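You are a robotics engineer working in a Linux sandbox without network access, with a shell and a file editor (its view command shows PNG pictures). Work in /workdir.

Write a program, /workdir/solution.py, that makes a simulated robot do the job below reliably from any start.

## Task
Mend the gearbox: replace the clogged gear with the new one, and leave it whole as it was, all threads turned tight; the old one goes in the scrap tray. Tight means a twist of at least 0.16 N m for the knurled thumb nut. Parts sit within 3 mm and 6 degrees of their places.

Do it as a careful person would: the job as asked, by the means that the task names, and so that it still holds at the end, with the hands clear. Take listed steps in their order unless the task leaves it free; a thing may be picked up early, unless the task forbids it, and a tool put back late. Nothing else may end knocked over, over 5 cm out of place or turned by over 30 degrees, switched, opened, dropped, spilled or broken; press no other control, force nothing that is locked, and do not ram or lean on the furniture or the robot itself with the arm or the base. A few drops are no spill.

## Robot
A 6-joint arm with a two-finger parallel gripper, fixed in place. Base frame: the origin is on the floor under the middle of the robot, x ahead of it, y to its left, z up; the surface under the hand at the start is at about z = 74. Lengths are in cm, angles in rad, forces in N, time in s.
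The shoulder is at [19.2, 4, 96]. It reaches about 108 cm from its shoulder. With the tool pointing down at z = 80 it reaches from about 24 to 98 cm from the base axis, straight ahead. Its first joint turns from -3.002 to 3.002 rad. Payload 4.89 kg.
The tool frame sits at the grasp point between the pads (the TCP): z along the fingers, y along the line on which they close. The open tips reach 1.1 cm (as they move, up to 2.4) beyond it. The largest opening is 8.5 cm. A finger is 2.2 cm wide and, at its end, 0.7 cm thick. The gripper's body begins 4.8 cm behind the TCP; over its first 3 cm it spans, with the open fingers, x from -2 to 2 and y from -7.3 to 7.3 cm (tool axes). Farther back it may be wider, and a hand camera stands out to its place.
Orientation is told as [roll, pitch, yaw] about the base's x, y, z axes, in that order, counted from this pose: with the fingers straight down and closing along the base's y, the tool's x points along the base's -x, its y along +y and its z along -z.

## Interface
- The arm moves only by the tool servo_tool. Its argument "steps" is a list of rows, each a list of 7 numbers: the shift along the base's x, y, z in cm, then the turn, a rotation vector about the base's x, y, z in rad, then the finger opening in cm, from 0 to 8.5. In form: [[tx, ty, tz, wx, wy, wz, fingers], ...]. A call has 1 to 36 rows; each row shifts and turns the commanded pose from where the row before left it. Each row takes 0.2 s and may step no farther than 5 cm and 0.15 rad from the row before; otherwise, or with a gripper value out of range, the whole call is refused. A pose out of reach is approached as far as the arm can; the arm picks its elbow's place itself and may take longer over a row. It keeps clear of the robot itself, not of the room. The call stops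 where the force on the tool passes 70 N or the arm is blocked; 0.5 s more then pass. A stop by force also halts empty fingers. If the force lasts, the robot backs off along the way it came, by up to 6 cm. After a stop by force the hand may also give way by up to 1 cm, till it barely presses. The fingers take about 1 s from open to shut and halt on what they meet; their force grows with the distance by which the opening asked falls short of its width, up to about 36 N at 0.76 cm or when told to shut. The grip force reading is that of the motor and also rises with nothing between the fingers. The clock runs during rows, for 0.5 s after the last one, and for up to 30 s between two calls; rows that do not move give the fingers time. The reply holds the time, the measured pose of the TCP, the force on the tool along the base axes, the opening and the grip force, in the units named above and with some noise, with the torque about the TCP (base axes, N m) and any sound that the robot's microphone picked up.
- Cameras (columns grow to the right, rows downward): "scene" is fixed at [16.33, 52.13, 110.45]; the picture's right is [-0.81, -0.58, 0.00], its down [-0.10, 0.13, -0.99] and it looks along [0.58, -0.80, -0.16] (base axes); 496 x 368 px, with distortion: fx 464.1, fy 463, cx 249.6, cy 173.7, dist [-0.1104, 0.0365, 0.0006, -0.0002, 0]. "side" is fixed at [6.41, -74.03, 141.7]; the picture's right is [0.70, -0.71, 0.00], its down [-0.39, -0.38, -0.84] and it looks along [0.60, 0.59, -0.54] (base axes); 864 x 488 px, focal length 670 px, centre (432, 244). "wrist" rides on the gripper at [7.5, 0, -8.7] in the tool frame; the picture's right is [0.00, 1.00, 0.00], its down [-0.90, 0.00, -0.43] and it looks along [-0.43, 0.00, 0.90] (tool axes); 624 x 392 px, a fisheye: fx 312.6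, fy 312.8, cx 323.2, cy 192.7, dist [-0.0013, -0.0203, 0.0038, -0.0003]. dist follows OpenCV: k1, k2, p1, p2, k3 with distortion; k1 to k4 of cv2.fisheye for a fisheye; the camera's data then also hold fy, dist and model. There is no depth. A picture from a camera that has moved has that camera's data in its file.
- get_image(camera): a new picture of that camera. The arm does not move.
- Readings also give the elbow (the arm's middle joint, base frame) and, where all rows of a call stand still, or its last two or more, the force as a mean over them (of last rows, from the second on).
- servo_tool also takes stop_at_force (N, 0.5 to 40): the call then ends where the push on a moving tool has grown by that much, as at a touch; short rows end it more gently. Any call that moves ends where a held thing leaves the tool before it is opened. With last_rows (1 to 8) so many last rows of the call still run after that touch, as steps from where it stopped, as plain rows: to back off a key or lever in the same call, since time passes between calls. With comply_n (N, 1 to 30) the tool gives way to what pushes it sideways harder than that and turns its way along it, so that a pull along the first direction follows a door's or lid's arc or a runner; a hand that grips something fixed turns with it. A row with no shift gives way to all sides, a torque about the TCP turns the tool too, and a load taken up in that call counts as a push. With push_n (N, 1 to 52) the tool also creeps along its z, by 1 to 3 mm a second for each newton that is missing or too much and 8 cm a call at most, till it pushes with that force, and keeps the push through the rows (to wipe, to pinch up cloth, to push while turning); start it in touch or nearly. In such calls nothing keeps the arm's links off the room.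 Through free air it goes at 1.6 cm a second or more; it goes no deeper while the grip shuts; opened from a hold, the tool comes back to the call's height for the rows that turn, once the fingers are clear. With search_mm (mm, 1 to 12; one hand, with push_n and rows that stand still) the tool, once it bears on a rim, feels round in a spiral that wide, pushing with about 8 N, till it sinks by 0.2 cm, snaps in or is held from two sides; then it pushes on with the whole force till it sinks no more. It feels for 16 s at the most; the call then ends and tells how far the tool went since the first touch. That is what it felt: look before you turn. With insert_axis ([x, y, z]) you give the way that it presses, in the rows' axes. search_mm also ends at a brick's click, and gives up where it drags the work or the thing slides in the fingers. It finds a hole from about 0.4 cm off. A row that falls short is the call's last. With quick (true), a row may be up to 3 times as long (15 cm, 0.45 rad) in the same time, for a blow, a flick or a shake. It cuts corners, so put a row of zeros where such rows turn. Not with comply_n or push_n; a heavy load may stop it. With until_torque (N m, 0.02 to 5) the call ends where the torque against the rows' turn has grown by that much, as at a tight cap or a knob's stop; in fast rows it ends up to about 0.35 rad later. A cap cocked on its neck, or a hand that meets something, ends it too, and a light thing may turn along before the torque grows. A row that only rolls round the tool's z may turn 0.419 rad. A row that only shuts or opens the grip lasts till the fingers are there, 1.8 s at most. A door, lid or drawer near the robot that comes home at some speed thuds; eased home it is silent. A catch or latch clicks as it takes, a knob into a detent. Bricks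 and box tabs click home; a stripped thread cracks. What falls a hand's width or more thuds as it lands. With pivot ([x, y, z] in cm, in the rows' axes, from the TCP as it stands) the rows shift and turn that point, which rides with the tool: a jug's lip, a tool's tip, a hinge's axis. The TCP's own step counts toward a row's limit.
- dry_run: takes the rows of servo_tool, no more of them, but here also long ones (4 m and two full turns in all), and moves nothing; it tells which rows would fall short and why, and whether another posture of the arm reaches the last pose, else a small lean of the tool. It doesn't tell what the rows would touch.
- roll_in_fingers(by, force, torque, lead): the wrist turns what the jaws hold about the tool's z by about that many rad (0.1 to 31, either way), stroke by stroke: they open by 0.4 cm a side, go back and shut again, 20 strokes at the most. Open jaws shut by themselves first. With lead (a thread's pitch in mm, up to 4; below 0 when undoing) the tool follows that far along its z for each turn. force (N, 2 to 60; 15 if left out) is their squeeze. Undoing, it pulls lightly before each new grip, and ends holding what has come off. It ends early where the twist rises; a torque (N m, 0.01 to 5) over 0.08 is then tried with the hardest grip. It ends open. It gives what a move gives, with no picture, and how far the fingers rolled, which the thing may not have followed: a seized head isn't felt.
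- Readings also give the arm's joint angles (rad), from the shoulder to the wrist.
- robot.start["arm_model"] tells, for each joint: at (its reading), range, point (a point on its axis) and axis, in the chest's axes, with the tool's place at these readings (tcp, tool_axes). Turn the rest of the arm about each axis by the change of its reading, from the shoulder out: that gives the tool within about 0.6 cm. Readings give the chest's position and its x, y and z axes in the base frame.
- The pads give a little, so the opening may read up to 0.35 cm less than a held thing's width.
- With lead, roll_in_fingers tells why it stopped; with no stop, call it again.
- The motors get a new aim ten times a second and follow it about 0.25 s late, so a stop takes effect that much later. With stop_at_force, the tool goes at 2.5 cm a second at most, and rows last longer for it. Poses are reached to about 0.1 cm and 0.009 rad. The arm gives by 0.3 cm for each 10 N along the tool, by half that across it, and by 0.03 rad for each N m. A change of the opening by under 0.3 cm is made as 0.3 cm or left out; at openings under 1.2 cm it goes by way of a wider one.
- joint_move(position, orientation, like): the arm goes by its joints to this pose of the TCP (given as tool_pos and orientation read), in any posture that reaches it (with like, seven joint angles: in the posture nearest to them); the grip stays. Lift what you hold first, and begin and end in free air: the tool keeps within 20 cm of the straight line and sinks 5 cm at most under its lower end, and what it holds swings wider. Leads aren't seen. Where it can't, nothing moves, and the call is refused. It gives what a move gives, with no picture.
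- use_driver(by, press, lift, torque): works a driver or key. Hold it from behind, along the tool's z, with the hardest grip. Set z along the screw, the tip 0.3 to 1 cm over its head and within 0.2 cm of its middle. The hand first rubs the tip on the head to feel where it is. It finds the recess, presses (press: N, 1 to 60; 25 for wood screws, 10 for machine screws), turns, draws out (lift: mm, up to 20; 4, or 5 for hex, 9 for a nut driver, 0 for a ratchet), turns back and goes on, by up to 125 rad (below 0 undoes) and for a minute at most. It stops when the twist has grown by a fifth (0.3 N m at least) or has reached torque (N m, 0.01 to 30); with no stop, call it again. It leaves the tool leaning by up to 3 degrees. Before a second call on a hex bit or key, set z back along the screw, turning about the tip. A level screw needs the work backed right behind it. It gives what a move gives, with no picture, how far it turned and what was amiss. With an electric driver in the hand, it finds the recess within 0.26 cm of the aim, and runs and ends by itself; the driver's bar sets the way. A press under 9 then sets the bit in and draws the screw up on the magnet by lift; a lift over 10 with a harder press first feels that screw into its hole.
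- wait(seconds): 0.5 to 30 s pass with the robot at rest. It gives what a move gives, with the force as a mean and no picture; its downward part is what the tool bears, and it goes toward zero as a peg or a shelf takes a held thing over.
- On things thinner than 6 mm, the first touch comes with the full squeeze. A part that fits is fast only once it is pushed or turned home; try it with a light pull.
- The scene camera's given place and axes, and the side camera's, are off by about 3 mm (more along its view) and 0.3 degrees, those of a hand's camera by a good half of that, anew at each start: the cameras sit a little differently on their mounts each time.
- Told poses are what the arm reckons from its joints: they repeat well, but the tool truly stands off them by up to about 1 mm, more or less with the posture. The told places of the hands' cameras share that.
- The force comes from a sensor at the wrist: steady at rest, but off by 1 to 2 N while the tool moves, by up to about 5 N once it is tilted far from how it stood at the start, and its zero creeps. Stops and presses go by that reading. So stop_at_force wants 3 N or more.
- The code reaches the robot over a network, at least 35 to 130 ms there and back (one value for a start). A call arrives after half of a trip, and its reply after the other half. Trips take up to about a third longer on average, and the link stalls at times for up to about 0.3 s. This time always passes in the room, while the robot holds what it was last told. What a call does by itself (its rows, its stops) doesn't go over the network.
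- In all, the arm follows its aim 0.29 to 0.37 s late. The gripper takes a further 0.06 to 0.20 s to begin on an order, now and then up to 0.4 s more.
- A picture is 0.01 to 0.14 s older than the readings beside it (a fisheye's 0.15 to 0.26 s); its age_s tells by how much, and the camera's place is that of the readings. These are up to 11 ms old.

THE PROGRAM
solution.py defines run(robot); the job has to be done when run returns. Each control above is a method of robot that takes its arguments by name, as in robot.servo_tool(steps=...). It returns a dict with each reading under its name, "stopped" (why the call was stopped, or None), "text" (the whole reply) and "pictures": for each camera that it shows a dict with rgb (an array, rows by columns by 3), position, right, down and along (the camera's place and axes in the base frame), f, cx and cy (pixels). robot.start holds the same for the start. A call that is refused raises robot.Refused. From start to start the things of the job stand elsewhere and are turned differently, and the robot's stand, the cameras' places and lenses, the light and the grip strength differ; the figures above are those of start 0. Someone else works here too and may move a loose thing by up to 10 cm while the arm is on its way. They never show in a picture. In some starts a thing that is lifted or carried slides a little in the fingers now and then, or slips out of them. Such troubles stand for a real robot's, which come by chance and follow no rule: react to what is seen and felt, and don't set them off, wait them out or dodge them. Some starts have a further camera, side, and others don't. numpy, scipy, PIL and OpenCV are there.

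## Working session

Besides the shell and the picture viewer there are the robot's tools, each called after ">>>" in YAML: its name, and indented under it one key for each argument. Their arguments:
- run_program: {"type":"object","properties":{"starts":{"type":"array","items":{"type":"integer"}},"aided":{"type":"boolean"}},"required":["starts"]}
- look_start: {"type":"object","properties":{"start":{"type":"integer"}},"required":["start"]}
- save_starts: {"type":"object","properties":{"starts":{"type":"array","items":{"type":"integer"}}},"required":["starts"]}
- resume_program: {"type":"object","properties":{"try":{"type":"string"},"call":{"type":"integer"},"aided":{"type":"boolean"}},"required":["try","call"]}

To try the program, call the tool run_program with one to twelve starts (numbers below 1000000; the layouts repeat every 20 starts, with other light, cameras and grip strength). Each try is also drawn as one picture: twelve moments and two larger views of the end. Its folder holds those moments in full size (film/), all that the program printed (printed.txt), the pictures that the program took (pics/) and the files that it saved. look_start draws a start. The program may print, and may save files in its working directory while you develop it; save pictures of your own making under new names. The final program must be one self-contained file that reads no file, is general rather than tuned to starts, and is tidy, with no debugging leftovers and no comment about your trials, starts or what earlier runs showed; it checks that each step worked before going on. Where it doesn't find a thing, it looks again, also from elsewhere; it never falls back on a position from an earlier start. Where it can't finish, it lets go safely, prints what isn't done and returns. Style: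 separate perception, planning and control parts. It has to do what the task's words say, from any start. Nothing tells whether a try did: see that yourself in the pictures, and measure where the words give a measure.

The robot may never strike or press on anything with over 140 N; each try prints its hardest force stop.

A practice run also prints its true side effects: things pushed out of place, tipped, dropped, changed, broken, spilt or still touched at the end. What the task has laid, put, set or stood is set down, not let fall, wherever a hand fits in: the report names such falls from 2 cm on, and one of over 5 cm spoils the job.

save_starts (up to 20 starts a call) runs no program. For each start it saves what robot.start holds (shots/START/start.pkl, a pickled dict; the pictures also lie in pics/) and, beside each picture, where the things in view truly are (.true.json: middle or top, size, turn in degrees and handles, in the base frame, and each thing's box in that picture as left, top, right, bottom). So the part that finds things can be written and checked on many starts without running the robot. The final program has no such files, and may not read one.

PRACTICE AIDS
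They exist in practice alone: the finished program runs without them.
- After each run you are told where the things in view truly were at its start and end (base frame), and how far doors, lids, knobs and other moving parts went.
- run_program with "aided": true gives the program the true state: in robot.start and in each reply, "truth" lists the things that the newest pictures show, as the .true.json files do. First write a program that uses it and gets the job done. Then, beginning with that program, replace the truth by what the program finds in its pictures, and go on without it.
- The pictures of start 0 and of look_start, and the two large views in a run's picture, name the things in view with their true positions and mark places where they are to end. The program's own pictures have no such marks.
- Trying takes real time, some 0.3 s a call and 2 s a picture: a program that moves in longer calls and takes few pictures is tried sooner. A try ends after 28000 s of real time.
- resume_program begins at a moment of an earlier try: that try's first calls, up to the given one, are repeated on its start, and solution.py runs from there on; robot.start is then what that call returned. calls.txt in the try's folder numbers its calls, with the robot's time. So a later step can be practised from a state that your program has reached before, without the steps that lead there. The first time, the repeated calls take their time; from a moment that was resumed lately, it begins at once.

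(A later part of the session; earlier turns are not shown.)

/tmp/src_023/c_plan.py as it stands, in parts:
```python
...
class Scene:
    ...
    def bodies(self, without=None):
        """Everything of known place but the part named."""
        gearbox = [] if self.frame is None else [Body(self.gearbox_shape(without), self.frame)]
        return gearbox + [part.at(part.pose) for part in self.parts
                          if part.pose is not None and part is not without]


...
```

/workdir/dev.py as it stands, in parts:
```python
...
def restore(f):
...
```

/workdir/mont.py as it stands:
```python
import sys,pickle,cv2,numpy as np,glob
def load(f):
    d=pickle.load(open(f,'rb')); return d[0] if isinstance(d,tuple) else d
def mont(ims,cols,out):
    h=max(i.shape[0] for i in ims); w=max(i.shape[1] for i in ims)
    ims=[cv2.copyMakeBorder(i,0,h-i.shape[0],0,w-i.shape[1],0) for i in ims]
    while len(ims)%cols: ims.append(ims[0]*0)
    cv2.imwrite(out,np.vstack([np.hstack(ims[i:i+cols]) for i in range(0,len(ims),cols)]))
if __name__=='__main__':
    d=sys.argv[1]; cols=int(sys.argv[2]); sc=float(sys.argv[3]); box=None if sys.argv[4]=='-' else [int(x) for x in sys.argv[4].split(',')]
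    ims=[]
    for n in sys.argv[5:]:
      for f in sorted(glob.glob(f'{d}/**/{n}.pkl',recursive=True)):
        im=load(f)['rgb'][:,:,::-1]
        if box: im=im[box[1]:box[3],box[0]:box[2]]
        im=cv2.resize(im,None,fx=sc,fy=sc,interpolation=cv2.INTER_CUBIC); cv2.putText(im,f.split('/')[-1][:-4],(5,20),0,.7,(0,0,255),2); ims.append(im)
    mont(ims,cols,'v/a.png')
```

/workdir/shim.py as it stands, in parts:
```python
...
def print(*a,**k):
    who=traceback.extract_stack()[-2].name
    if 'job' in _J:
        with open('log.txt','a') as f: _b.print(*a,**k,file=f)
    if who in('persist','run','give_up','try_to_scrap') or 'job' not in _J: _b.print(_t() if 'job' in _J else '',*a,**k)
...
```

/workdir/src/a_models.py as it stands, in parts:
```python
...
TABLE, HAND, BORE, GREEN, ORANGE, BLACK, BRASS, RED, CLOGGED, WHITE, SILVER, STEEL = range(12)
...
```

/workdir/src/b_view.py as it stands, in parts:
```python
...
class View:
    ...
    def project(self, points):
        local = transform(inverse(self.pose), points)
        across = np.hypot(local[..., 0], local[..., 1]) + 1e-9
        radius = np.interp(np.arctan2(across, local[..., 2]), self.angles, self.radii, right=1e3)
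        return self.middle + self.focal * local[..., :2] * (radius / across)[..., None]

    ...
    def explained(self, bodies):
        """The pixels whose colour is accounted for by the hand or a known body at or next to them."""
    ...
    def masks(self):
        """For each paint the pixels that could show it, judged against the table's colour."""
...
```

```bash
cd /workdir; ls runs | tail -15; cat lg.py; cat dev.py; cat resume.py; cat build.sh; cat t9.py
```

```text
022_start8
022_start9
023_start12
024_start0
024_start1
024_start16
024_start17
024_start18
024_start19
024_start2
024_start24
024_start27
024_start3
024_start30
024_start32
import sys,re
d,a,b=sys.argv[1],float(sys.argv[2]),float(sys.argv[3]); t=0
for l in open(f'runs/{d}/log.txt'):
    l=re.sub(r'( tw [-0-9.]+ ?(stop)?)+','',l.rstrip()); m=re.match(r'\[([\d.]+)\]',l)
    if m: t=float(m[1])
    if a<=t<=b and not l.startswith('   in hand') and not (len(sys.argv)>4 and re.search(sys.argv[4],l)):
        l=re.sub(r'(\d\.\d\d)\d',r'\1',l); l=re.sub(r' +',' ',l).replace(' thumb nut',' nut').replace('[ ','[').replace(', ',',')
        print(l[:175])
import pickle,glob,os,sys,time
for f in sorted(glob.glob('/workdir/src/[a-c]*.py')): exec(compile(open(f).read(),f,'exec'))
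from mont import mont
np.set_printoptions(precision=3,suppress=True,linewidth=170)
CAM=np.eye(4); CAM[:3]=np.array([[0,1,0],[-.9023,0,-.4311],[-.4311,0,.9023],[7.5,0,-8.7]]).T
def PV(p,mount=None,w=8.5):
    v=View(p,mount or Mount(),None); v.hand=Body(hand_shape(w),v.told@inverse(CAM)); v.raw=np.asarray(p['rgb']); return v
def LV(f,mount=None,w=8.5):
    p,r=pickle.load(open(f,'rb')); v=PV(p,mount,w); v.reading=r; v.name=f; return v
def desc(T): return f'{T[:3,3]} yaw {yaw_of(T):.3f} tilt {tilt_of(T):.3f}'
def overlay(v,bodies,others=(),s=3,box=None,pad=15,size=None):
    im=cv2.resize(v.raw[:,:,::-1].astype(np.uint8),None,fx=s,fy=s,interpolation=cv2.INTER_CUBIC); allp=[]
    for i,b in enumerate(bodies):
        c=visible_contour(v,b,[x for j,x in enumerate(bodies) if j!=i]+list(others))
        allp.append(np.clip(v.project(transform(b.pose,b.shape.skeleton)),0,(623,391)))
        if not len(c.points): continue
        o,w,_=nearest_edges(v,c,2.5)
        for p,oo,ww in zip(c.pixels,o,w):
            cv2.circle(im,tuple(np.round(((p+.5)*s-.5)*4).astype(int)),5,(255,0,255) if abs(oo)<1.3 and ww>.15 else (0,255,255),-1,shift=2)
    if box is None and allp:
        a=np.vstack(allp); box=[*np.maximum(a.min(0)-pad,0).astype(int),*(a.max(0)+pad).astype(int)]
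    if box is not None: im=im[box[1]*s:box[3]*s,box[0]*s:box[2]*s]
    if size:
        sc=size/max(im.shape[:2]); im=cv2.resize(im,None,fx=sc,fy=sc)
    return np.ascontiguousarray(im)
def maskim(v):
    im=np.zeros(v.raw.shape,np.uint8)
    for p,c in [(TABLE,(255,220,200)),(SILVER,(150,150,150)),(BLACK,(60,60,60)),(GREEN,(0,160,0)),(CLOGGED,(40,60,120)),(BRASS,(0,220,220)),(ORANGE,(0,130,255)),(RED,(0,0,255))]: im[v.masks[p]]=c
    return im
def restore(f):
    p,st=pickle.load(open(f,'rb')); s=Scene(); s.frame,s.level=st['frame'],st['level']
    s.map.bare=np.unpackbits(st['bare'])[:s.map.bare.size].reshape(s.map.bare.shape).astype(bool)
    s.map.ever_bare=np.unpackbits(st['ever'])[:s.map.bare.size].reshape(s.map.bare.shape).astype(bool); s.map.skyline=s.map.bound_heights()
    for q in s.parts:
        vars(q).update(st['parts'][q.name])
        if q.name==st['held']: s.held=q
    s.grasp=st['grasp'] and Grasp(*st['grasp']); m=Mount(); m.error=st['mount']; v=None
    if p is not None:
        v=View(p,m,Body(hand_shape(round(st['width'],1)),st['tool']),[s.held.at(st['tool']@s.grasp.grip)] if s.held else []); v.raw=np.asarray(p['rgb'])
    return s,v,st
def mapim(s,k=3):
    im=np.dstack([s.map.bare*200]*3).astype(np.uint8); im=cv2.resize(im,None,fx=k,fy=k,interpolation=cv2.INTER_NEAREST)
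    for b in s.bodies():
        q=((transform(b.pose,b.shape.skeleton)[:,:2]-s.map.cells[0,0])/s.map.CELL*k+k/2).astype(int); im[q[:,0],q[:,1]]=(0,0,255)
    return np.ascontiguousarray(im[::-1,::-1])
"""python3 resume.py RUN STATE [extra code] -> builds solution.py resuming from that state; prints the call number"""
import sys,pickle,base64,zlib,re,subprocess
run,name=sys.argv[1:3]
st=pickle.load(open(f'{run}/{name}.pkl','rb'))[1]
calls=[(int(l.split()[0]),float(l.split()[1]),l.split()[3]) for l in open(f'{run}/calls.txt') if re.match(r'\d+ [\d.]+ s',l)]
n=min(calls,key=lambda c:abs(c[1]-st['time']))
open('/tmp/extra.py','w').write(f"import base64,zlib\nRESUME=pickle.loads(zlib.decompress(base64.b64decode({base64.b64encode(zlib.compress(pickle.dumps(st)))!r})))\n"+(sys.argv[3] if len(sys.argv)>3 else '')+'\n')
subprocess.run(['./build.sh','dev','/tmp/extra.py'])
print('state time',st['time'],st['step'],'-> call',n)
#!/bin/sh
cd /workdir; cat src/*.py > solution.py
[ "$1" = final ] || cat shim.py >> solution.py
[ -n "$2" ] && cat $2 >> solution.py
python3 -m pyflakes solution.py 2>/dev/null; python3 -c "import solution" && wc -l solution.py
"""re-run seen_anyhow on the logged 3-view sets"""
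from dev import *
import re
def sets(pat):
    for d in sorted(glob.glob(f'runs/{pat}')):
        f=d+'/log.txt' if os.path.exists(d+'/log.txt') else d+'/printed.txt'; name=None
        for l in open(f):
            m=re.search(r'leads (.*?):',l)
            if m: name=m[1]
            m=re.search(r'p(\d+) anyhow (\d) views at \[(.*?)\]: (.*)',l)
            if m and name!='scrap tray': yield d,int(m[1]),int(m[2]),np.array(m[3].split(),float),name,m[4]
def truth(st,name):
    key={'large gear':'reduction','fan bracket':'fan','first thumb nut':'nut','second thumb nut':'nut'}.get(name,name)
    return [(np.array(t['centre']),t['tilt']) for t in st['truth'] if key in t['name']]
if __name__=='__main__':
  only=set(sys.argv[2:])
  for d,p,n,pt,name,old in sets(sys.argv[1]):
    if only and f'{d.split("start")[1]}:{p}' not in only: continue
    R=[restore(f'{d}/p{k:03d}.pkl') for k in range(p-n+1,p+1)]; s=R[-1][0]; q=[x for x in s.parts if x.name==name][0]
    t=time.time(); r=seen_anyhow([x[1] for x in R],q.kind,s.level,s.bodies(without=q),pt)
    tr=sum([truth(x[2],name) for x in R],[]); tr=min(tr,key=lambda x:length(x[0]-pt)) if tr else None
    near=tr is not None and length(tr[0]-pt)<4.5
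    out='None' if r is None else f'err {length(middle_of(q.at(r.pose))-tr[0]) if tr else -1:.2f} tilt {np.degrees(tilt_of(r.pose)):.0f} e {r.edges:.2f} c {r.colour:.2f}'
    print(d[5:],p,name[:12],'|',f'true tilt {tr[1]}' if near else 'not there','|',out,f'| {time.time()-t:.0f}s','| old',old[-28:-6] if old[0]=='[' else None,flush=True)
```

```bash
cd /workdir; grep -n "Stopped\|Not done" runs/024_start*/printed.txt | cut -c1-200; grep -n "DROP" runs/024_start24/log.txt | cut -c1-120; python3 lg.py 024_start24 0 2000 | tail -50
```

```text
runs/024_start1/printed.txt:3:[722.9] Stopped: the new gear wasn't found. Not done: fit the new gear, fit the filament guide, fit the large gear, fit the gear cover, fit the fan bracket, fit the first
runs/024_start24/printed.txt:2:[951.1] Stopped: the first thumb nut wasn't found. Not done: take off the first thumb nut, take off the fan bracket, take off the gear cover, take off the large gear, ta
runs/024_start32/printed.txt:5:[617.1] Stopped: the new gear wasn't found. Not done: fit the new gear, fit the filament guide, fit the large gear, fit the gear cover, fit the fan bracket, fit the firs
18:[253.8] DROP first thumb nut at [69.72, -28.09, 91.58] None z of: [5.585, -0.349] chest position: [0.0, -0.0, 96.01] 
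[148.5] touch(3.5) at [52.88,-25.5,77.98] left 2.22 [-0.5,-0.6,1.5]
 p7 confirm: d [-0.05 0.01 0. ] w [-0. 0. 0.] e 0.82 c 0.77
 p7 spot second nut: [52.88 -25.49 74.01 ] yaw 0.00 tilt 0.00 e 0.82 c 0.77
[151.1] located second nut [52.94 -25.49 75.24] yaw -0.00 tilt 0.00 [([52.9,-25.5,75.2],-91.0,0),([72.2,-25.0,85.2],-90.0,0)]
[151.1] == s03 take off the first nut
[160.8] grip 2.38 38.9 miss [-0.07 0.00 0.05 ]
[243.7] pull True 88.8 [-0.6,-0.3,-0.3]
take off the first nut: injected
[253.8] DROP first nut at [69.72,-28.09,91.58] None z of: [5.58,-0.34] chest position: [0.0,-0.0,96.01] chest axes: [[1.0,0.0,0.0],[0.0,1.0,0.0],[0.0,0.0,1.0]]
[255.0] == s04 take off the first nut
 p8 leads first nut: [[68.9,-27.4,84.9],[72.1,-24.6,84.9],[73.6,-48.2,75.2],[80.1,-55.1,75.2]] [([52.9,-25.5,75.2],-91.0,0),([71.2,-25.0,85.2],6.0,0)]
 p12 anyhow 3 views at [77.70 -26.20 75.24]: None cpu 4
 p14 leads first nut: [[71.0,-25.6,85.2],[73.4,-47.8,75.2],[87.2,-2.7,75.2]] [([52.9,-25.5,75.2],-91.0,0),([71.2,-25.0,85.2],6.0,0)]
 p16 leads first nut: [[81.1,-28.5,75.2],[64.2,-20.8,81.0],[66.2,-25.4,86.3],[68.4,-23.4,86.3],[73.0,-47.9,75.2],[68.9,-54.0,75.8]] [([52.9,-25.5,75.2],-91.0,0),([71.2,-25.0,8
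 p20 anyhow 3 views at [66.16 -24.17 86.29]: None cpu 16
 p23 anyhow 3 views at [66.35 -25.98 86.29]: None cpu 6
 p24 leads first nut: [[59.9,-31.4,75.2],[65.9,-26.5,86.3],[83.1,-20.7,75.2],[68.7,-54.0,76.3]] [([52.9,-25.5,75.2],-91.0,0),([71.2,-25.0,85.2],6.0,0)]
 p29 anyhow 3 views at [68.68 -54.71 76.14]: None cpu 4
 p30 leads first nut: [[76.2,-16.5,75.2]] [([52.9,-25.5,75.2],-91.0,0),([71.2,-25.0,85.2],6.0,0)]
 p33 anyhow 3 views at [70.78 -17.61 75.24]: None cpu 10
 p34 leads first nut: [[68.9,-26.0,86.3],[71.1,-24.3,84.9],[73.9,-48.3,75.2],[79.5,-55.1,75.2],[87.7,-3.8,75.2],[75.7,-60.2,77.8]] [([52.9,-25.5,75.2],-91.0,0),([71.2,-25.0,85
 p35 leads first nut: [[71.3,-25.3,85.2],[73.7,-47.8,75.2]] [([52.9,-25.5,75.2],-91.0,0),([71.2,-25.0,85.2],6.0,0)]
 p36 leads first nut: [[78.1,-32.2,75.2],[66.6,-13.6,75.2],[69.0,-54.3,75.5]] [([52.9,-25.5,75.2],-91.0,0),([71.2,-25.0,85.2],6.0,0)]
 p39 anyhow 3 views at [74.36 -27.96 75.24]: None cpu 6
 p41 leads first nut: [[84.1,-24.4,75.2],[65.8,-25.4,86.3],[87.7,-9.8,75.2],[68.6,-57.1,75.9]] [([52.9,-25.5,75.2],-91.0,0),([71.2,-25.0,85.2],6.0,0)]
 p46 anyhow 3 views at [68.78 -55.25 76.39]: None cpu 4
 p47 leads first nut: [[66.8,-26.9,86.3],[79.5,-16.0,75.2],[68.8,-54.5,75.7]] [([52.9,-25.5,75.2],-91.0,0),([71.2,-25.0,85.2],6.0,0)]
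 p49 leads first nut: [[71.4,-24.0,84.9]] [([52.9,-25.5,75.2],-91.0,0),([71.2,-25.0,85.2],6.0,0)]
 p50 leads first nut: [[71.0,-25.0,85.2],[74.5,-48.4,75.2]] [([52.9,-25.5,75.2],-91.0,0),([71.2,-25.0,85.2],6.0,0)]
 p51 leads first nut: [[69.1,-27.3,84.9],[72.0,-24.6,84.9],[73.4,-48.1,75.2]] [([52.9,-25.5,75.2],-91.0,0),([71.2,-25.0,85.2],6.0,0)]
 p55 anyhow 3 views at [77.65 -26.01 75.24]: None cpu 4
 p57 leads first nut: [[71.1,-25.6,85.2],[73.9,-47.8,75.2],[87.4,-2.7,75.2]] [([52.9,-25.5,75.2],-91.0,0),([71.2,-25.0,85.2],6.0,0)]
 p59 leads first nut: [[81.0,-28.6,75.2],[64.2,-20.8,81.0],[66.3,-25.5,86.3],[65.8,-23.2,86.3],[73.1,-47.9,75.2],[68.9,-53.9,75.9]] [([52.9,-25.5,75.2],-91.0,0),([71.2,-25.0,8
 p63 anyhow 3 views at [66.21 -24.28 86.29]: None cpu 6
 p66 anyhow 3 views at [66.48 -26.08 86.29]: None cpu 5
 p67 leads first nut: [[66.0,-26.4,86.3],[83.0,-20.7,75.2],[68.7,-54.1,76.4]] [([52.9,-25.5,75.2],-91.0,0),([71.2,-25.0,85.2],6.0,0)]
 p71 anyhow 3 views at [68.71 -54.65 76.07]: None cpu 4
 p72 leads first nut: [[76.2,-16.4,75.2],[74.6,-48.6,75.2],[69.3,-58.8,75.3]] [([52.9,-25.5,75.2],-91.0,0),([71.2,-25.0,85.2],6.0,0)]
 p75 anyhow 3 views at [69.89 -17.62 75.24]: None cpu 4
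 p78 anyhow 3 views at [69.04 -55.18 75.29]: None cpu 4
 p79 leads first nut: [[68.9,-26.0,86.3],[71.1,-24.6,85.2],[73.9,-48.3,75.2],[79.5,-53.7,75.2]] [([52.9,-25.5,75.2],-91.0,0),([71.2,-25.0,85.2],6.0,0)]
 p80 leads first nut: [[71.3,-25.4,85.2],[74.9,-47.8,75.2]] [([52.9,-25.5,75.2],-91.0,0),([71.2,-25.0,85.2],6.0,0)]
 p81 leads first nut: [[78.1,-32.1,75.2],[66.3,-13.6,75.2],[69.0,-54.3,75.5]] [([52.9,-25.5,75.2],-91.0,0),([71.2,-25.0,85.2],6.0,0)]
 p84 anyhow 3 views at [74.33 -28.04 75.24]: None cpu 5
 p86 leads first nut: [[84.0,-24.4,75.2],[89.1,-18.5,75.2],[88.3,-11.4,75.2],[68.4,-57.4,76.2]] [([52.9,-25.5,75.2],-91.0,0),([71.2,-25.0,85.2],6.0,0)]
 p90 leads first nut: [[79.5,-16.1,75.2],[69.0,-57.7,75.5]] [([52.9,-25.5,75.2],-91.0,0),([71.2,-25.0,85.2],6.0,0)]
 p92 leads first nut: [[74.9,-38.8,75.2],[72.0,-22.8,83.0],[71.3,-60.9,77.8],[74.9,-66.1,75.2]] [([52.9,-25.5,75.2],-91.0,0),([71.2,-25.0,85.2],6.0,0)]
 p96 anyhow 3 views at [69.02 -55.65 75.24]: None cpu 4
 p97 leads first nut: [[71.0,-25.0,85.2],[74.3,-48.4,75.2]] [([52.9,-25.5,75.2],-91.0,0),([71.2,-25.0,85.2],6.0,0)]
Stopped: the first nut wasn't found. Not done: take off the first nut,take off the fan bracket,take off the gear cover,take off the large gear,take off the filament guide,scra
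```

```bash
cd /workdir; cat mont.py; python3 - <<'E'
from dev import *
ims=[]
for k in (8,9,10,14):
    s,v,st=restore(f'runs/024_start24/p{k:03d}.pkl'); im=v.raw[:,:,::-1].astype(np.uint8).copy()
    p=v.project(np.array([71.2,-25,85.2])); cv2.circle(im,tuple(p.astype(int)),22,(0,0,255),1); ims.append(im); print(k,st['caller'],st['tool'][:3,3],s.frame[:3,3])
cv2.imwrite('/tmp/a.png',np.vstack([np.hstack(ims[:2]),np.hstack(ims[2:])]))
E
```

```text
import sys,pickle,cv2,numpy as np,glob
def load(f):
    d=pickle.load(open(f,'rb')); return d[0] if isinstance(d,tuple) else d
def mont(ims,cols,out):
    h=max(i.shape[0] for i in ims); w=max(i.shape[1] for i in ims)
    ims=[cv2.copyMakeBorder(i,0,h-i.shape[0],0,w-i.shape[1],0) for i in ims]
    while len(ims)%cols: ims.append(ims[0]*0)
    cv2.imwrite(out,np.vstack([np.hstack(ims[i:i+cols]) for i in range(0,len(ims),cols)]))
if __name__=='__main__':
    d=sys.argv[1]; cols=int(sys.argv[2]); sc=float(sys.argv[3]); box=None if sys.argv[4]=='-' else [int(x) for x in sys.argv[4].split(',')]
    ims=[]
    for n in sys.argv[5:]:
      for f in sorted(glob.glob(f'{d}/**/{n}.pkl',recursive=True)):
        im=load(f)['rgb'][:,:,::-1]
        if box: im=im[box[1]:box[3],box[0]:box[2]]
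        im=cv2.resize(im,None,fx=sc,fy=sc,interpolation=cv2.INTER_CUBIC); cv2.putText(im,f.split('/')[-1][:-4],(5,20),0,.7,(0,0,255),2); ims.append(im)
    mont(ims,cols,'v/a.png')
8 ['g', 'remove', 'g', 'locate', 'look'] [ 69.7  -28.06  93.98] [ 67.991 -24.969  74.01 ]
9 ['g', 'locate', 'inspect', 'close_view', 'look'] [ 68.92 -27.46  90.93] [ 67.991 -24.969  74.01 ]
10 ['g', 'locate', 'inspect', 'close_view', 'look'] [ 72.08 -24.63  90.88] [ 67.991 -24.969  74.01 ]
14 ['g', 'remove', 'g', 'locate', 'look'] [ 75.61 -18.87  95.94] [ 67.991 -24.969  74.01 ]
```

View /tmp/a.png

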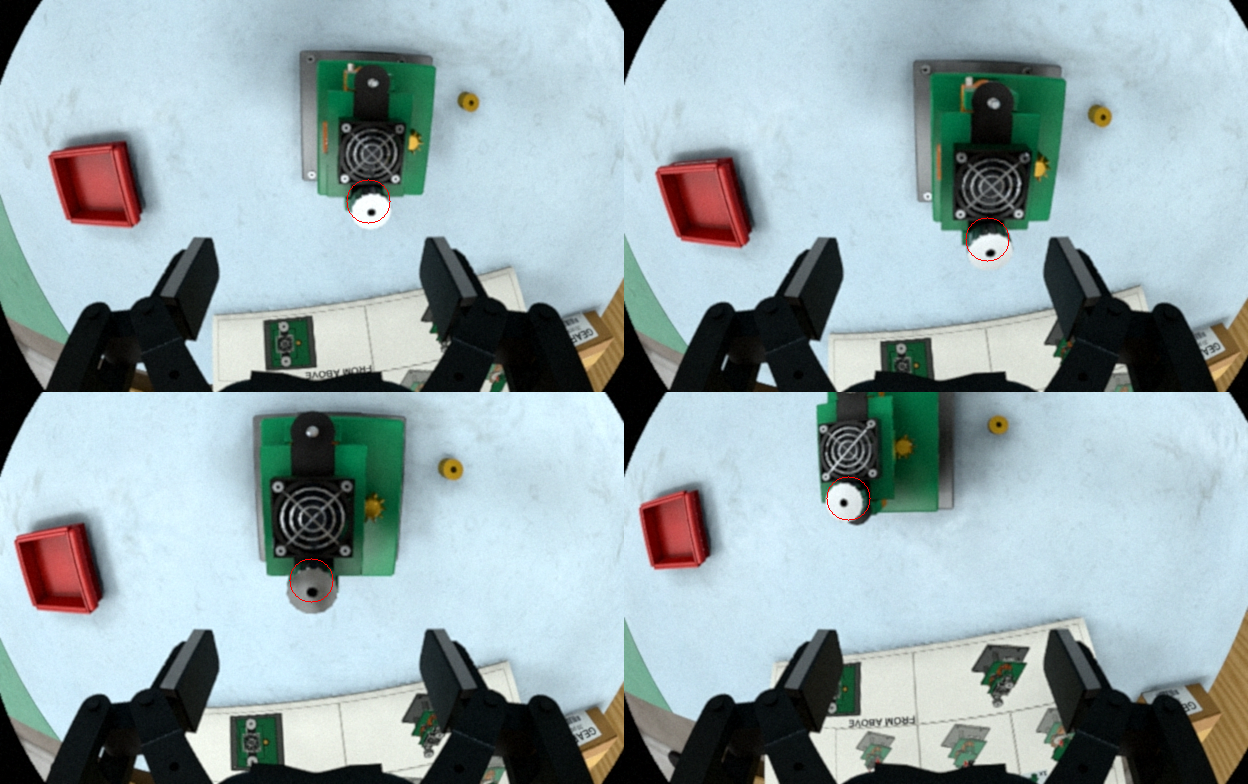

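```bash
cd /workdir; cat t8.py; python3 - <<'E'
from dev import *
ims=[]
for d,k,nm in (('024_start24',9,'first thumb nut'),('024_start24',10,'first thumb nut'),('024_start0',18,'first thumb nut'),('024_start0',26,'first thumb nut')):
    s,v,st=restore(f'runs/{d}/p{k:03d}.pkl'); im=v.raw[:,:,::-1].astype(np.uint8).copy()
    print(st['step'],[ (t['name'],t.get('centre')) for t in st['truth'] if 'nut' in t['name']])
    q=[x for x in s.parts if x.name in st['step']][0]
    m=v.masks[SILVER]&~v.explained(s.bodies(without=q)); im2=im.copy(); im2[m]=(255,0,255)
    ims.append(np.hstack([im,im2]))
cv2.imwrite('/tmp/a.png',np.vstack(ims))
E
```

```text
"""recall / false leads of suspects over recorded pictures"""
from dev import *
import collections
pat=sys.argv[1]; step=int(sys.argv[2]) if len(sys.argv)>2 else 3
hit=collections.Counter(); miss=collections.defaultdict(list); false=collections.defaultdict(list); N=0
for f in sorted(glob.glob(f'runs/{pat}/p*.pkl'))[::step]:
    s,v,st=restore(f)
    if s.frame is None or st['left']==15 or s.held or st['tool'][2,3]<88: continue
    N+=1
    for q in (s.stack[-1],s.stack[2]):
        key='nut' if 'nut' in q.name else 'reduction'
        tr=[np.array(t.get('centre',t.get('top'))) for t in st['truth'] if key in t['name']]
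        same=[x for x in s.parts if x.kind is q.kind]
        keep=[x.pose for x in same]
        for x in same: x.pose=None
        L=[p for p in suspects(v,q.kind.shape,q.kind.paint,s.bodies(),s.level) if s.map.skyline[s.map.under(p)]<5]
        B=s.bodies()
        for x,k in zip(same,keep): x.pose=k
        loose=[t for t in tr if t[2]<77]
        for t in loose:
            px=v.project(t[None])
            if not v.shows(px,25)[0] or np.isfinite(v.cast(v.project(t+np.array([[0,0,0],[1,0,0],[-1,0,0],[0,1,0],[0,-1,0]])),B)[0]).any() or length(t-v.eye)>42: continue
            if any(length((p-t)[:2])<2.5 for p in L): hit[key]+=1
            else: miss[key].append(f[5:])
        false[key]+=[(f[9:-4],tuple(np.round(p-s.frame[:3,3],0).tolist())) for p in L if not any(length((p-t)[:2])<3.5 for t in loose)]
print(N,'pictures')
for k in hit: print(k,'hit',hit[k],'miss',len(miss[k]),miss[k][:8],'false',len(false[k]),false[k][::max(1,len(false[k])//14)])
take off the first thumb nut [('knurled thumb nut', [52.9, -25.5, 75.2]), ('knurled thumb nut', [71.2, -25.0, 85.2])]
take off the first thumb nut [('knurled thumb nut', [52.9, -25.5, 75.2]), ('knurled thumb nut', [71.2, -25.0, 85.2])]
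take off the first thumb nut [('knurled thumb nut', [47.9, -14.9, 75.2]), ('knurled thumb nut', [53.6, -23.0, 75.1])]
take off the first thumb nut [('knurled thumb nut', [47.9, -14.9, 75.2]), ('knurled thumb nut', [53.6, -23.0, 75.1])]
```

View /tmp/a.png

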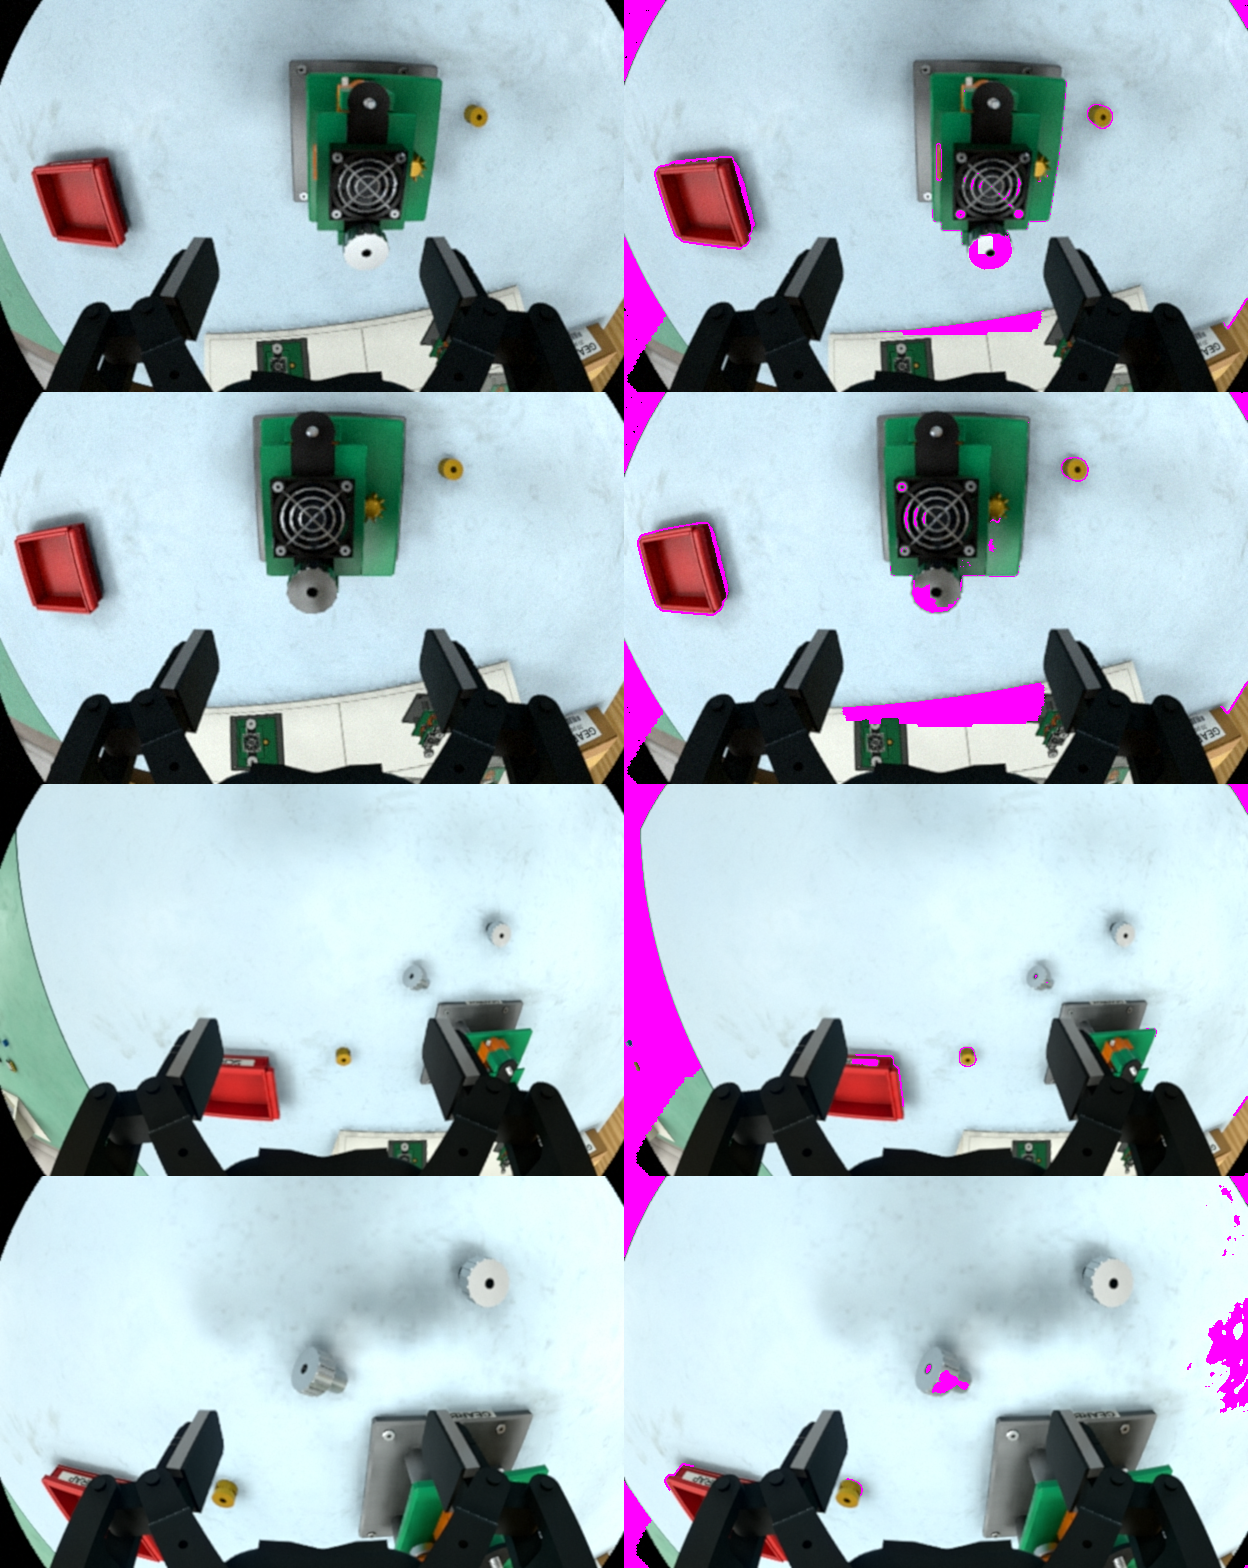

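```bash
cd /workdir; python3 lg.py 024_start32 440 620 | cut -c1-150 | tail -32; echo; python3 lg.py 024_start3 690 830 'on_seat|pull' | cut -c1-170
```

```text
[487.9] located new gear [74.36 -33.67 74.69 ] yaw 0.00 tilt 0.00 [([74.3,-33.7,74.7],-27.0,0)]
[498.6] grip 1.8 42.9 miss [-0.03 0.00 -0.05 ]
fit the new gear: injected
[512.5] DROP new gear at [68.41,-25.34,91.49] None 4.36,-1.74] chest position: [0.0,0.02,95.97] chest axes: [[1.0,0.001,0.0],[-0.001,1.0,0.0],[0.0,0.0
[513.7] == s13 fit the new gear
 p26 on_seat new gear: d [-0.01 -0.00 0.45] w [-0.00 0. 0. ] e 0.22 c 0.00 [([94.9,-28.4,75.2],67.0,90)]
 p27 leads new gear: [] [([94.9,-28.4,75.2],67.0,90)]
 p28 leads new gear: [] [([94.9,-28.4,75.2],67.0,90)]
 p29 leads new gear: [] [([94.9,-28.4,75.2],67.0,90)]
 p30 leads new gear: [] [([94.9,-28.4,75.2],67.0,90)]
 p31 leads new gear: [] [([94.9,-28.4,75.2],67.0,90)]
 p32 leads new gear: [] [([94.9,-28.4,75.2],67.0,90)]
 p33 leads new gear: [] [([94.9,-28.4,75.2],67.0,90)]
 p34 leads new gear: [] [([94.9,-28.4,75.2],67.0,90)]
 p35 leads new gear: [] [([94.9,-28.4,75.2],67.0,90)]
 p36 leads new gear: [] [([94.9,-28.4,75.2],67.0,90)]
 p37 leads new gear: [[105.1,16.4,74.7]] [([94.9,-28.4,75.2],67.0,90)]
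 p38 leads new gear: [] [([94.9,-28.4,75.2],67.0,90)]
 p39 leads new gear: [] [([94.9,-28.4,75.2],67.0,90)]
 p40 leads new gear: [] [([94.9,-28.4,75.2],67.0,90)]
 p41 leads new gear: [] [([94.9,-28.4,75.2],67.0,90)]
 p42 leads new gear: [] [([94.9,-28.4,75.2],67.0,90)]
 p43 leads new gear: [] [([94.9,-28.4,75.2],67.0,90)]
 p44 leads new gear: [] [([94.9,-28.4,75.2],67.0,90)]
 p45 leads new gear: [] [([94.9,-28.4,75.2],67.0,90)]
 p46 leads new gear: [] [([94.9,-28.4,75.2],67.0,90)]
 p47 leads new gear: [[31.5,-19.9,74.7]] [([94.9,-28.4,75.2],67.0,90)]
 p50 anyhow 3 views at [29.40 -21.24 74.69 ]: None cpu 2
 p51 leads new gear: [] [([94.9,-28.4,75.2],67.0,90)]
 p52 leads new gear: [[105.1,16.3,74.7]] [([94.9,-28.4,75.2],67.0,90)]
 p53 leads new gear: [] [([94.9,-28.4,75.2],67.0,90)]
Stopped: the new gear wasn't found. Not done: fit the new gear,fit the filament guide,fit the large gear,fit the gear cover,fit the fan bracket,fit th

[703.5] grip 2.82 34.0 miss [0.02 -0.02 -0.03]
[704.9] free grasp filament guide w 2.8 lean 1.05 heading -1.14 -> tilt 1.05 lean 1.05
[724.0] touch(3.5) at [46.55,10.16,80.91] left 2.02 [-0.5,0.9,1.8]
fit the filament guide: the arm fell short of its goal
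[727.6] == s16 fit the filament guide
 p43 confirm: d [-0.12 0.37 0. ] w [0. -0. -0.14] e 0.21 c 0.47
 p43 spot filament guide: [46.97 11.8 73.95 ] yaw 0.76 tilt 0.00 e 0.91 c 0.97
 p44 confirm: d [-0.02 -0.00 -0. ] w [-0. 0.00 0.00] e 0.97 c 0.97
[742.4] located filament guide [47.36 11.17 74.81] yaw 0.76 tilt 0.00 [([47.5,11.3,74.9],-46.0,0)]
[753.6] grip 2.82 33.7 miss [0.04 0.00 -0.03]
 p45 in_fingers: d [-0.03 0.02 0.05] w [0. 0.00 -0.00] e 0.97 c 0.98
[773.3] touch(4) at [55.47,-19.96,82.71] left 0.56 [-0.3,0.4,-0.3]
[777.9] == s17 fit the large gear
 p47 confirm: d [-0.01 0.04 0. ] w [-0. -0. 0.] e 0.37 c 0.82
 p47 spot large gear: [47.70 -34.51 73.95 ] yaw 0.00 tilt 0.00 e 0.91 c 0.96
[783.5] located large gear [47.70 -34.51 74.82] yaw 0.00 tilt 0.00 [([47.7,-34.5,74.9],-86.0,0)]
[789.2] grip 1.79 34.3 miss [0.06 -0.01 0.03]
 p48 in_fingers: d [0.42 0.00 -0.36] w [0. 0.00 0. ] e 0.43 c 0.74
fit the large gear: it has shifted in the fingers
[796.9] == s18 fit the large gear
[806.7] touch(3.5) at [47.55,-33.98,77.82] left 2.67 [0.1,-1.0,0.5]
 p49 confirm: d [0.02 0.00 -0. ] w [-0. -0. 0.] e 0.90 c 0.95
[809.6] located large gear [47.47 -33.98 74.82] yaw -0.00 tilt 0.00 [([47.5,-34.0,74.9],-83.0,0)]
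[815.3] grip 1.76 33.9 miss [0.02 -0.03 0.04 ]
fit the large gear: injected
[826.8] DROP large gear at [50.77,-25.69,91.48] None z of: [3.84,-2.26] chest position: [0.01,0.02,95.99] chest axes: [[1.0,0.0,0.0],[0.0,1.0,0.0],[0.0,0.0,1.0]]
[828.1] == s19 fit the large gear
 p50 leads large gear: [[52.3,-31.0,74.8],[50.2,-22.2,80.6],[54.2,-48.0,74.8]] [([52.2,-31.0,74.9],-85.0,180)]
 p53 anyhow 3 views at [52.22 -30.97 74.82]: [52.20 -31.01 74.82] yaw -2.35 tilt 3.14 e 0.96 c 0.93 cpu 3
```

```bash
cd /workdir; python3 - <<'E'
from dev import *
ims=[]
for k in range(27,39):
    s,v,st=restore(f'runs/024_start32/p{k:03d}.pkl'); im=v.raw[:,:,::-1].astype(np.uint8).copy()
    p=v.project(np.array([94.9,-28.4,75.2])); cv2.circle(im,tuple(np.clip(p,-999,999).astype(int)),22,(0,0,255),2); ims.append(cv2.resize(im,None,fx=.66,fy=.66))
mont(ims,3,'/tmp/a.png')
E
ls runs/024_start32 | grep -v pkl; grep -n -B1 -A3 "72[3-7]\.[0-9] s" runs/024_start3/calls.txt | cut -c1-260 | head -20
```

```text
calls.txt
film
film.png
log.txt
pics
printed.txt
solution.py
332-332 721.9 s servo_tool
333:333 724.0 s servo_tool
334:334 725.7 s servo_tool
335:335 726.7 s servo_tool
336:336 727.6 s servo_tool
337-337 729.8 s servo_tool
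338-338 734.7 s servo_tool
339-339 736.4 s servo_tool
```

View /tmp/a.png

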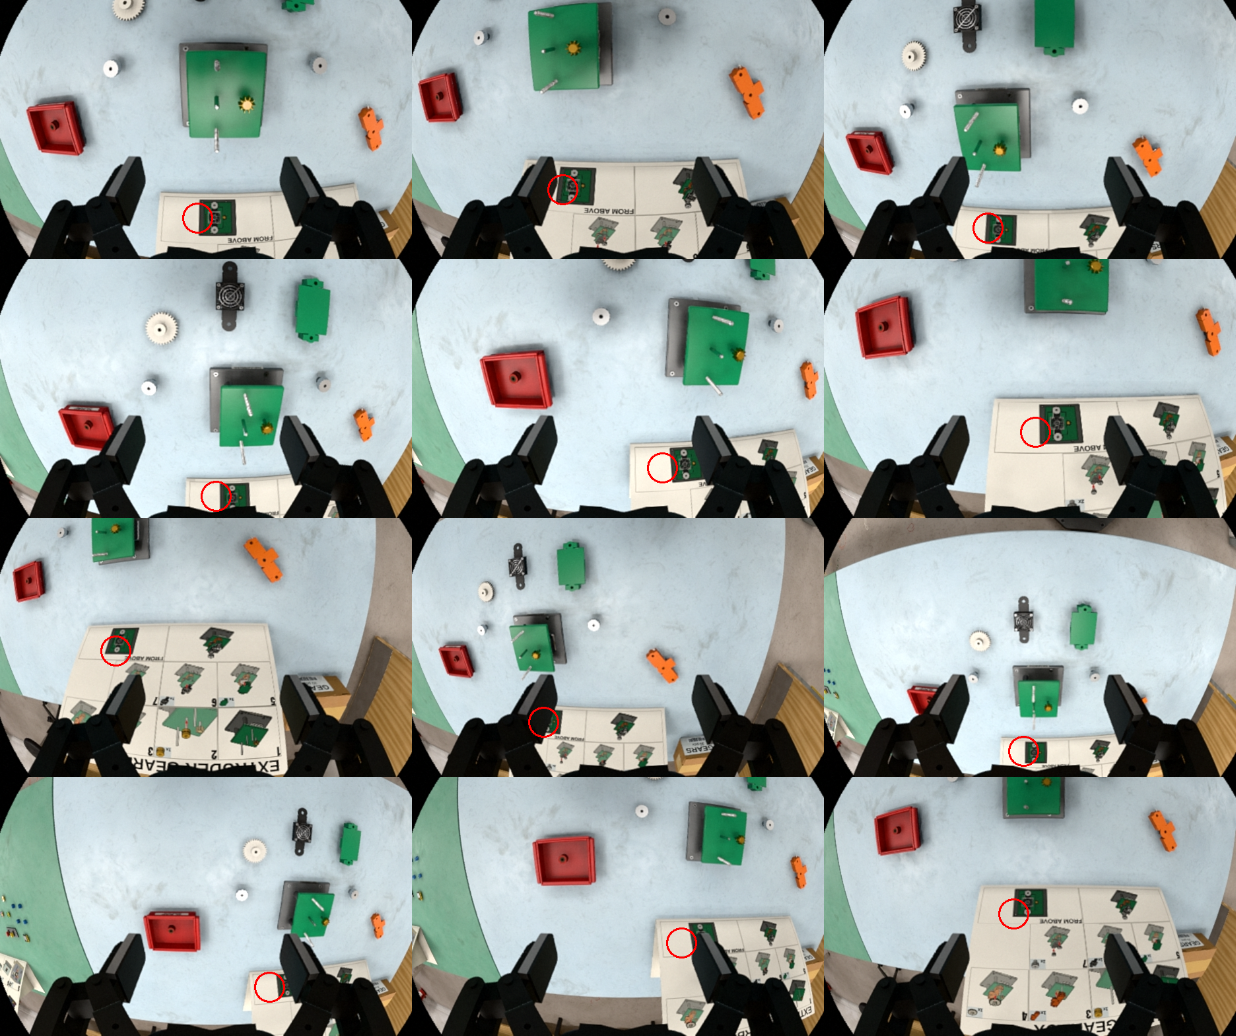

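```bash
cd /workdir; for d in runs/0*; do f=$d/log.txt; [ -f $f ] || f=$d/printed.txt; [ -f $f ] && grep -A1 "slipped out" $f | grep DROP | sed "s|^|${d:5} |" | cut -c1-100; done
```

```text
019_start0 [169.9] DROP at [47.97, -14.93, 79.12] time: 169.9
019_start0 [419.1] DROP at [63.02, -14.95, 91.59] time: 419.1
019_start3 [421.1] DROP at [58.51, -48.88, 91.56] time: 421.1
022_start10 [427.7] DROP clogged gear at [73.08, -14.92, 91.62] stopped in row 5: the held thing lef
022_start12 [148.4] DROP second thumb nut at [58.18, -21.0, 91.5] stopped in row 13: the held thing 
022_start13 [378.2] DROP filament guide at [70.41, -5.01, 84.19] stopped in row 2: the held thing le
022_start13 [439.6] DROP clogged gear at [71.91, -25.96, 91.76] stopped in row 10: the held thing le
022_start15 [422.7] DROP clogged gear at [69.06, -39.91, 82.89] stopped in row 5: the held thing lef
022_start15 [563.4] DROP filament guide at [62.65, 16.71, 90.02] stopped in row 6: the held thing le
022_start15 [695.1] DROP gear cover at [54.07, -31.01, 91.52] stopped in row 8: the held thing left 
022_start4 [149.2] DROP second thumb nut at [53.11, -24.96, 81.3] stopped in row 6: the held thing l
024_start0 [388.8] DROP first thumb nut at [47.24, -32.89, 92.04] stopped in row 20: the held thing 
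024_start0 [1098.3] DROP filament guide at [63.37, -25.56, 97.99] stopped in row 7: the held thing l
024_start16 [205.1] DROP second thumb nut at [56.69, -28.85, 92.08] stopped in row 8: the held thing
024_start16 [332.6] DROP second thumb nut at [55.91, -29.77, 92.05] stopped in row 19: the held thin
024_start16 [984.9] DROP new gear at [50.4, -9.3, 91.38] stopped in row 7: the held thing left the t
024_start3 [319.3] DROP gear cover at [46.38, -35.41, 91.39] stopped in row 8: the held thing left t
024_start3 [562.7] DROP new gear at [61.92, -40.74, 84.55] stopped in row 3: the held thing left the
024_start3 [648.7] DROP filament guide at [40.58, -36.08, 91.45] stopped in row 8: the held thing le
```

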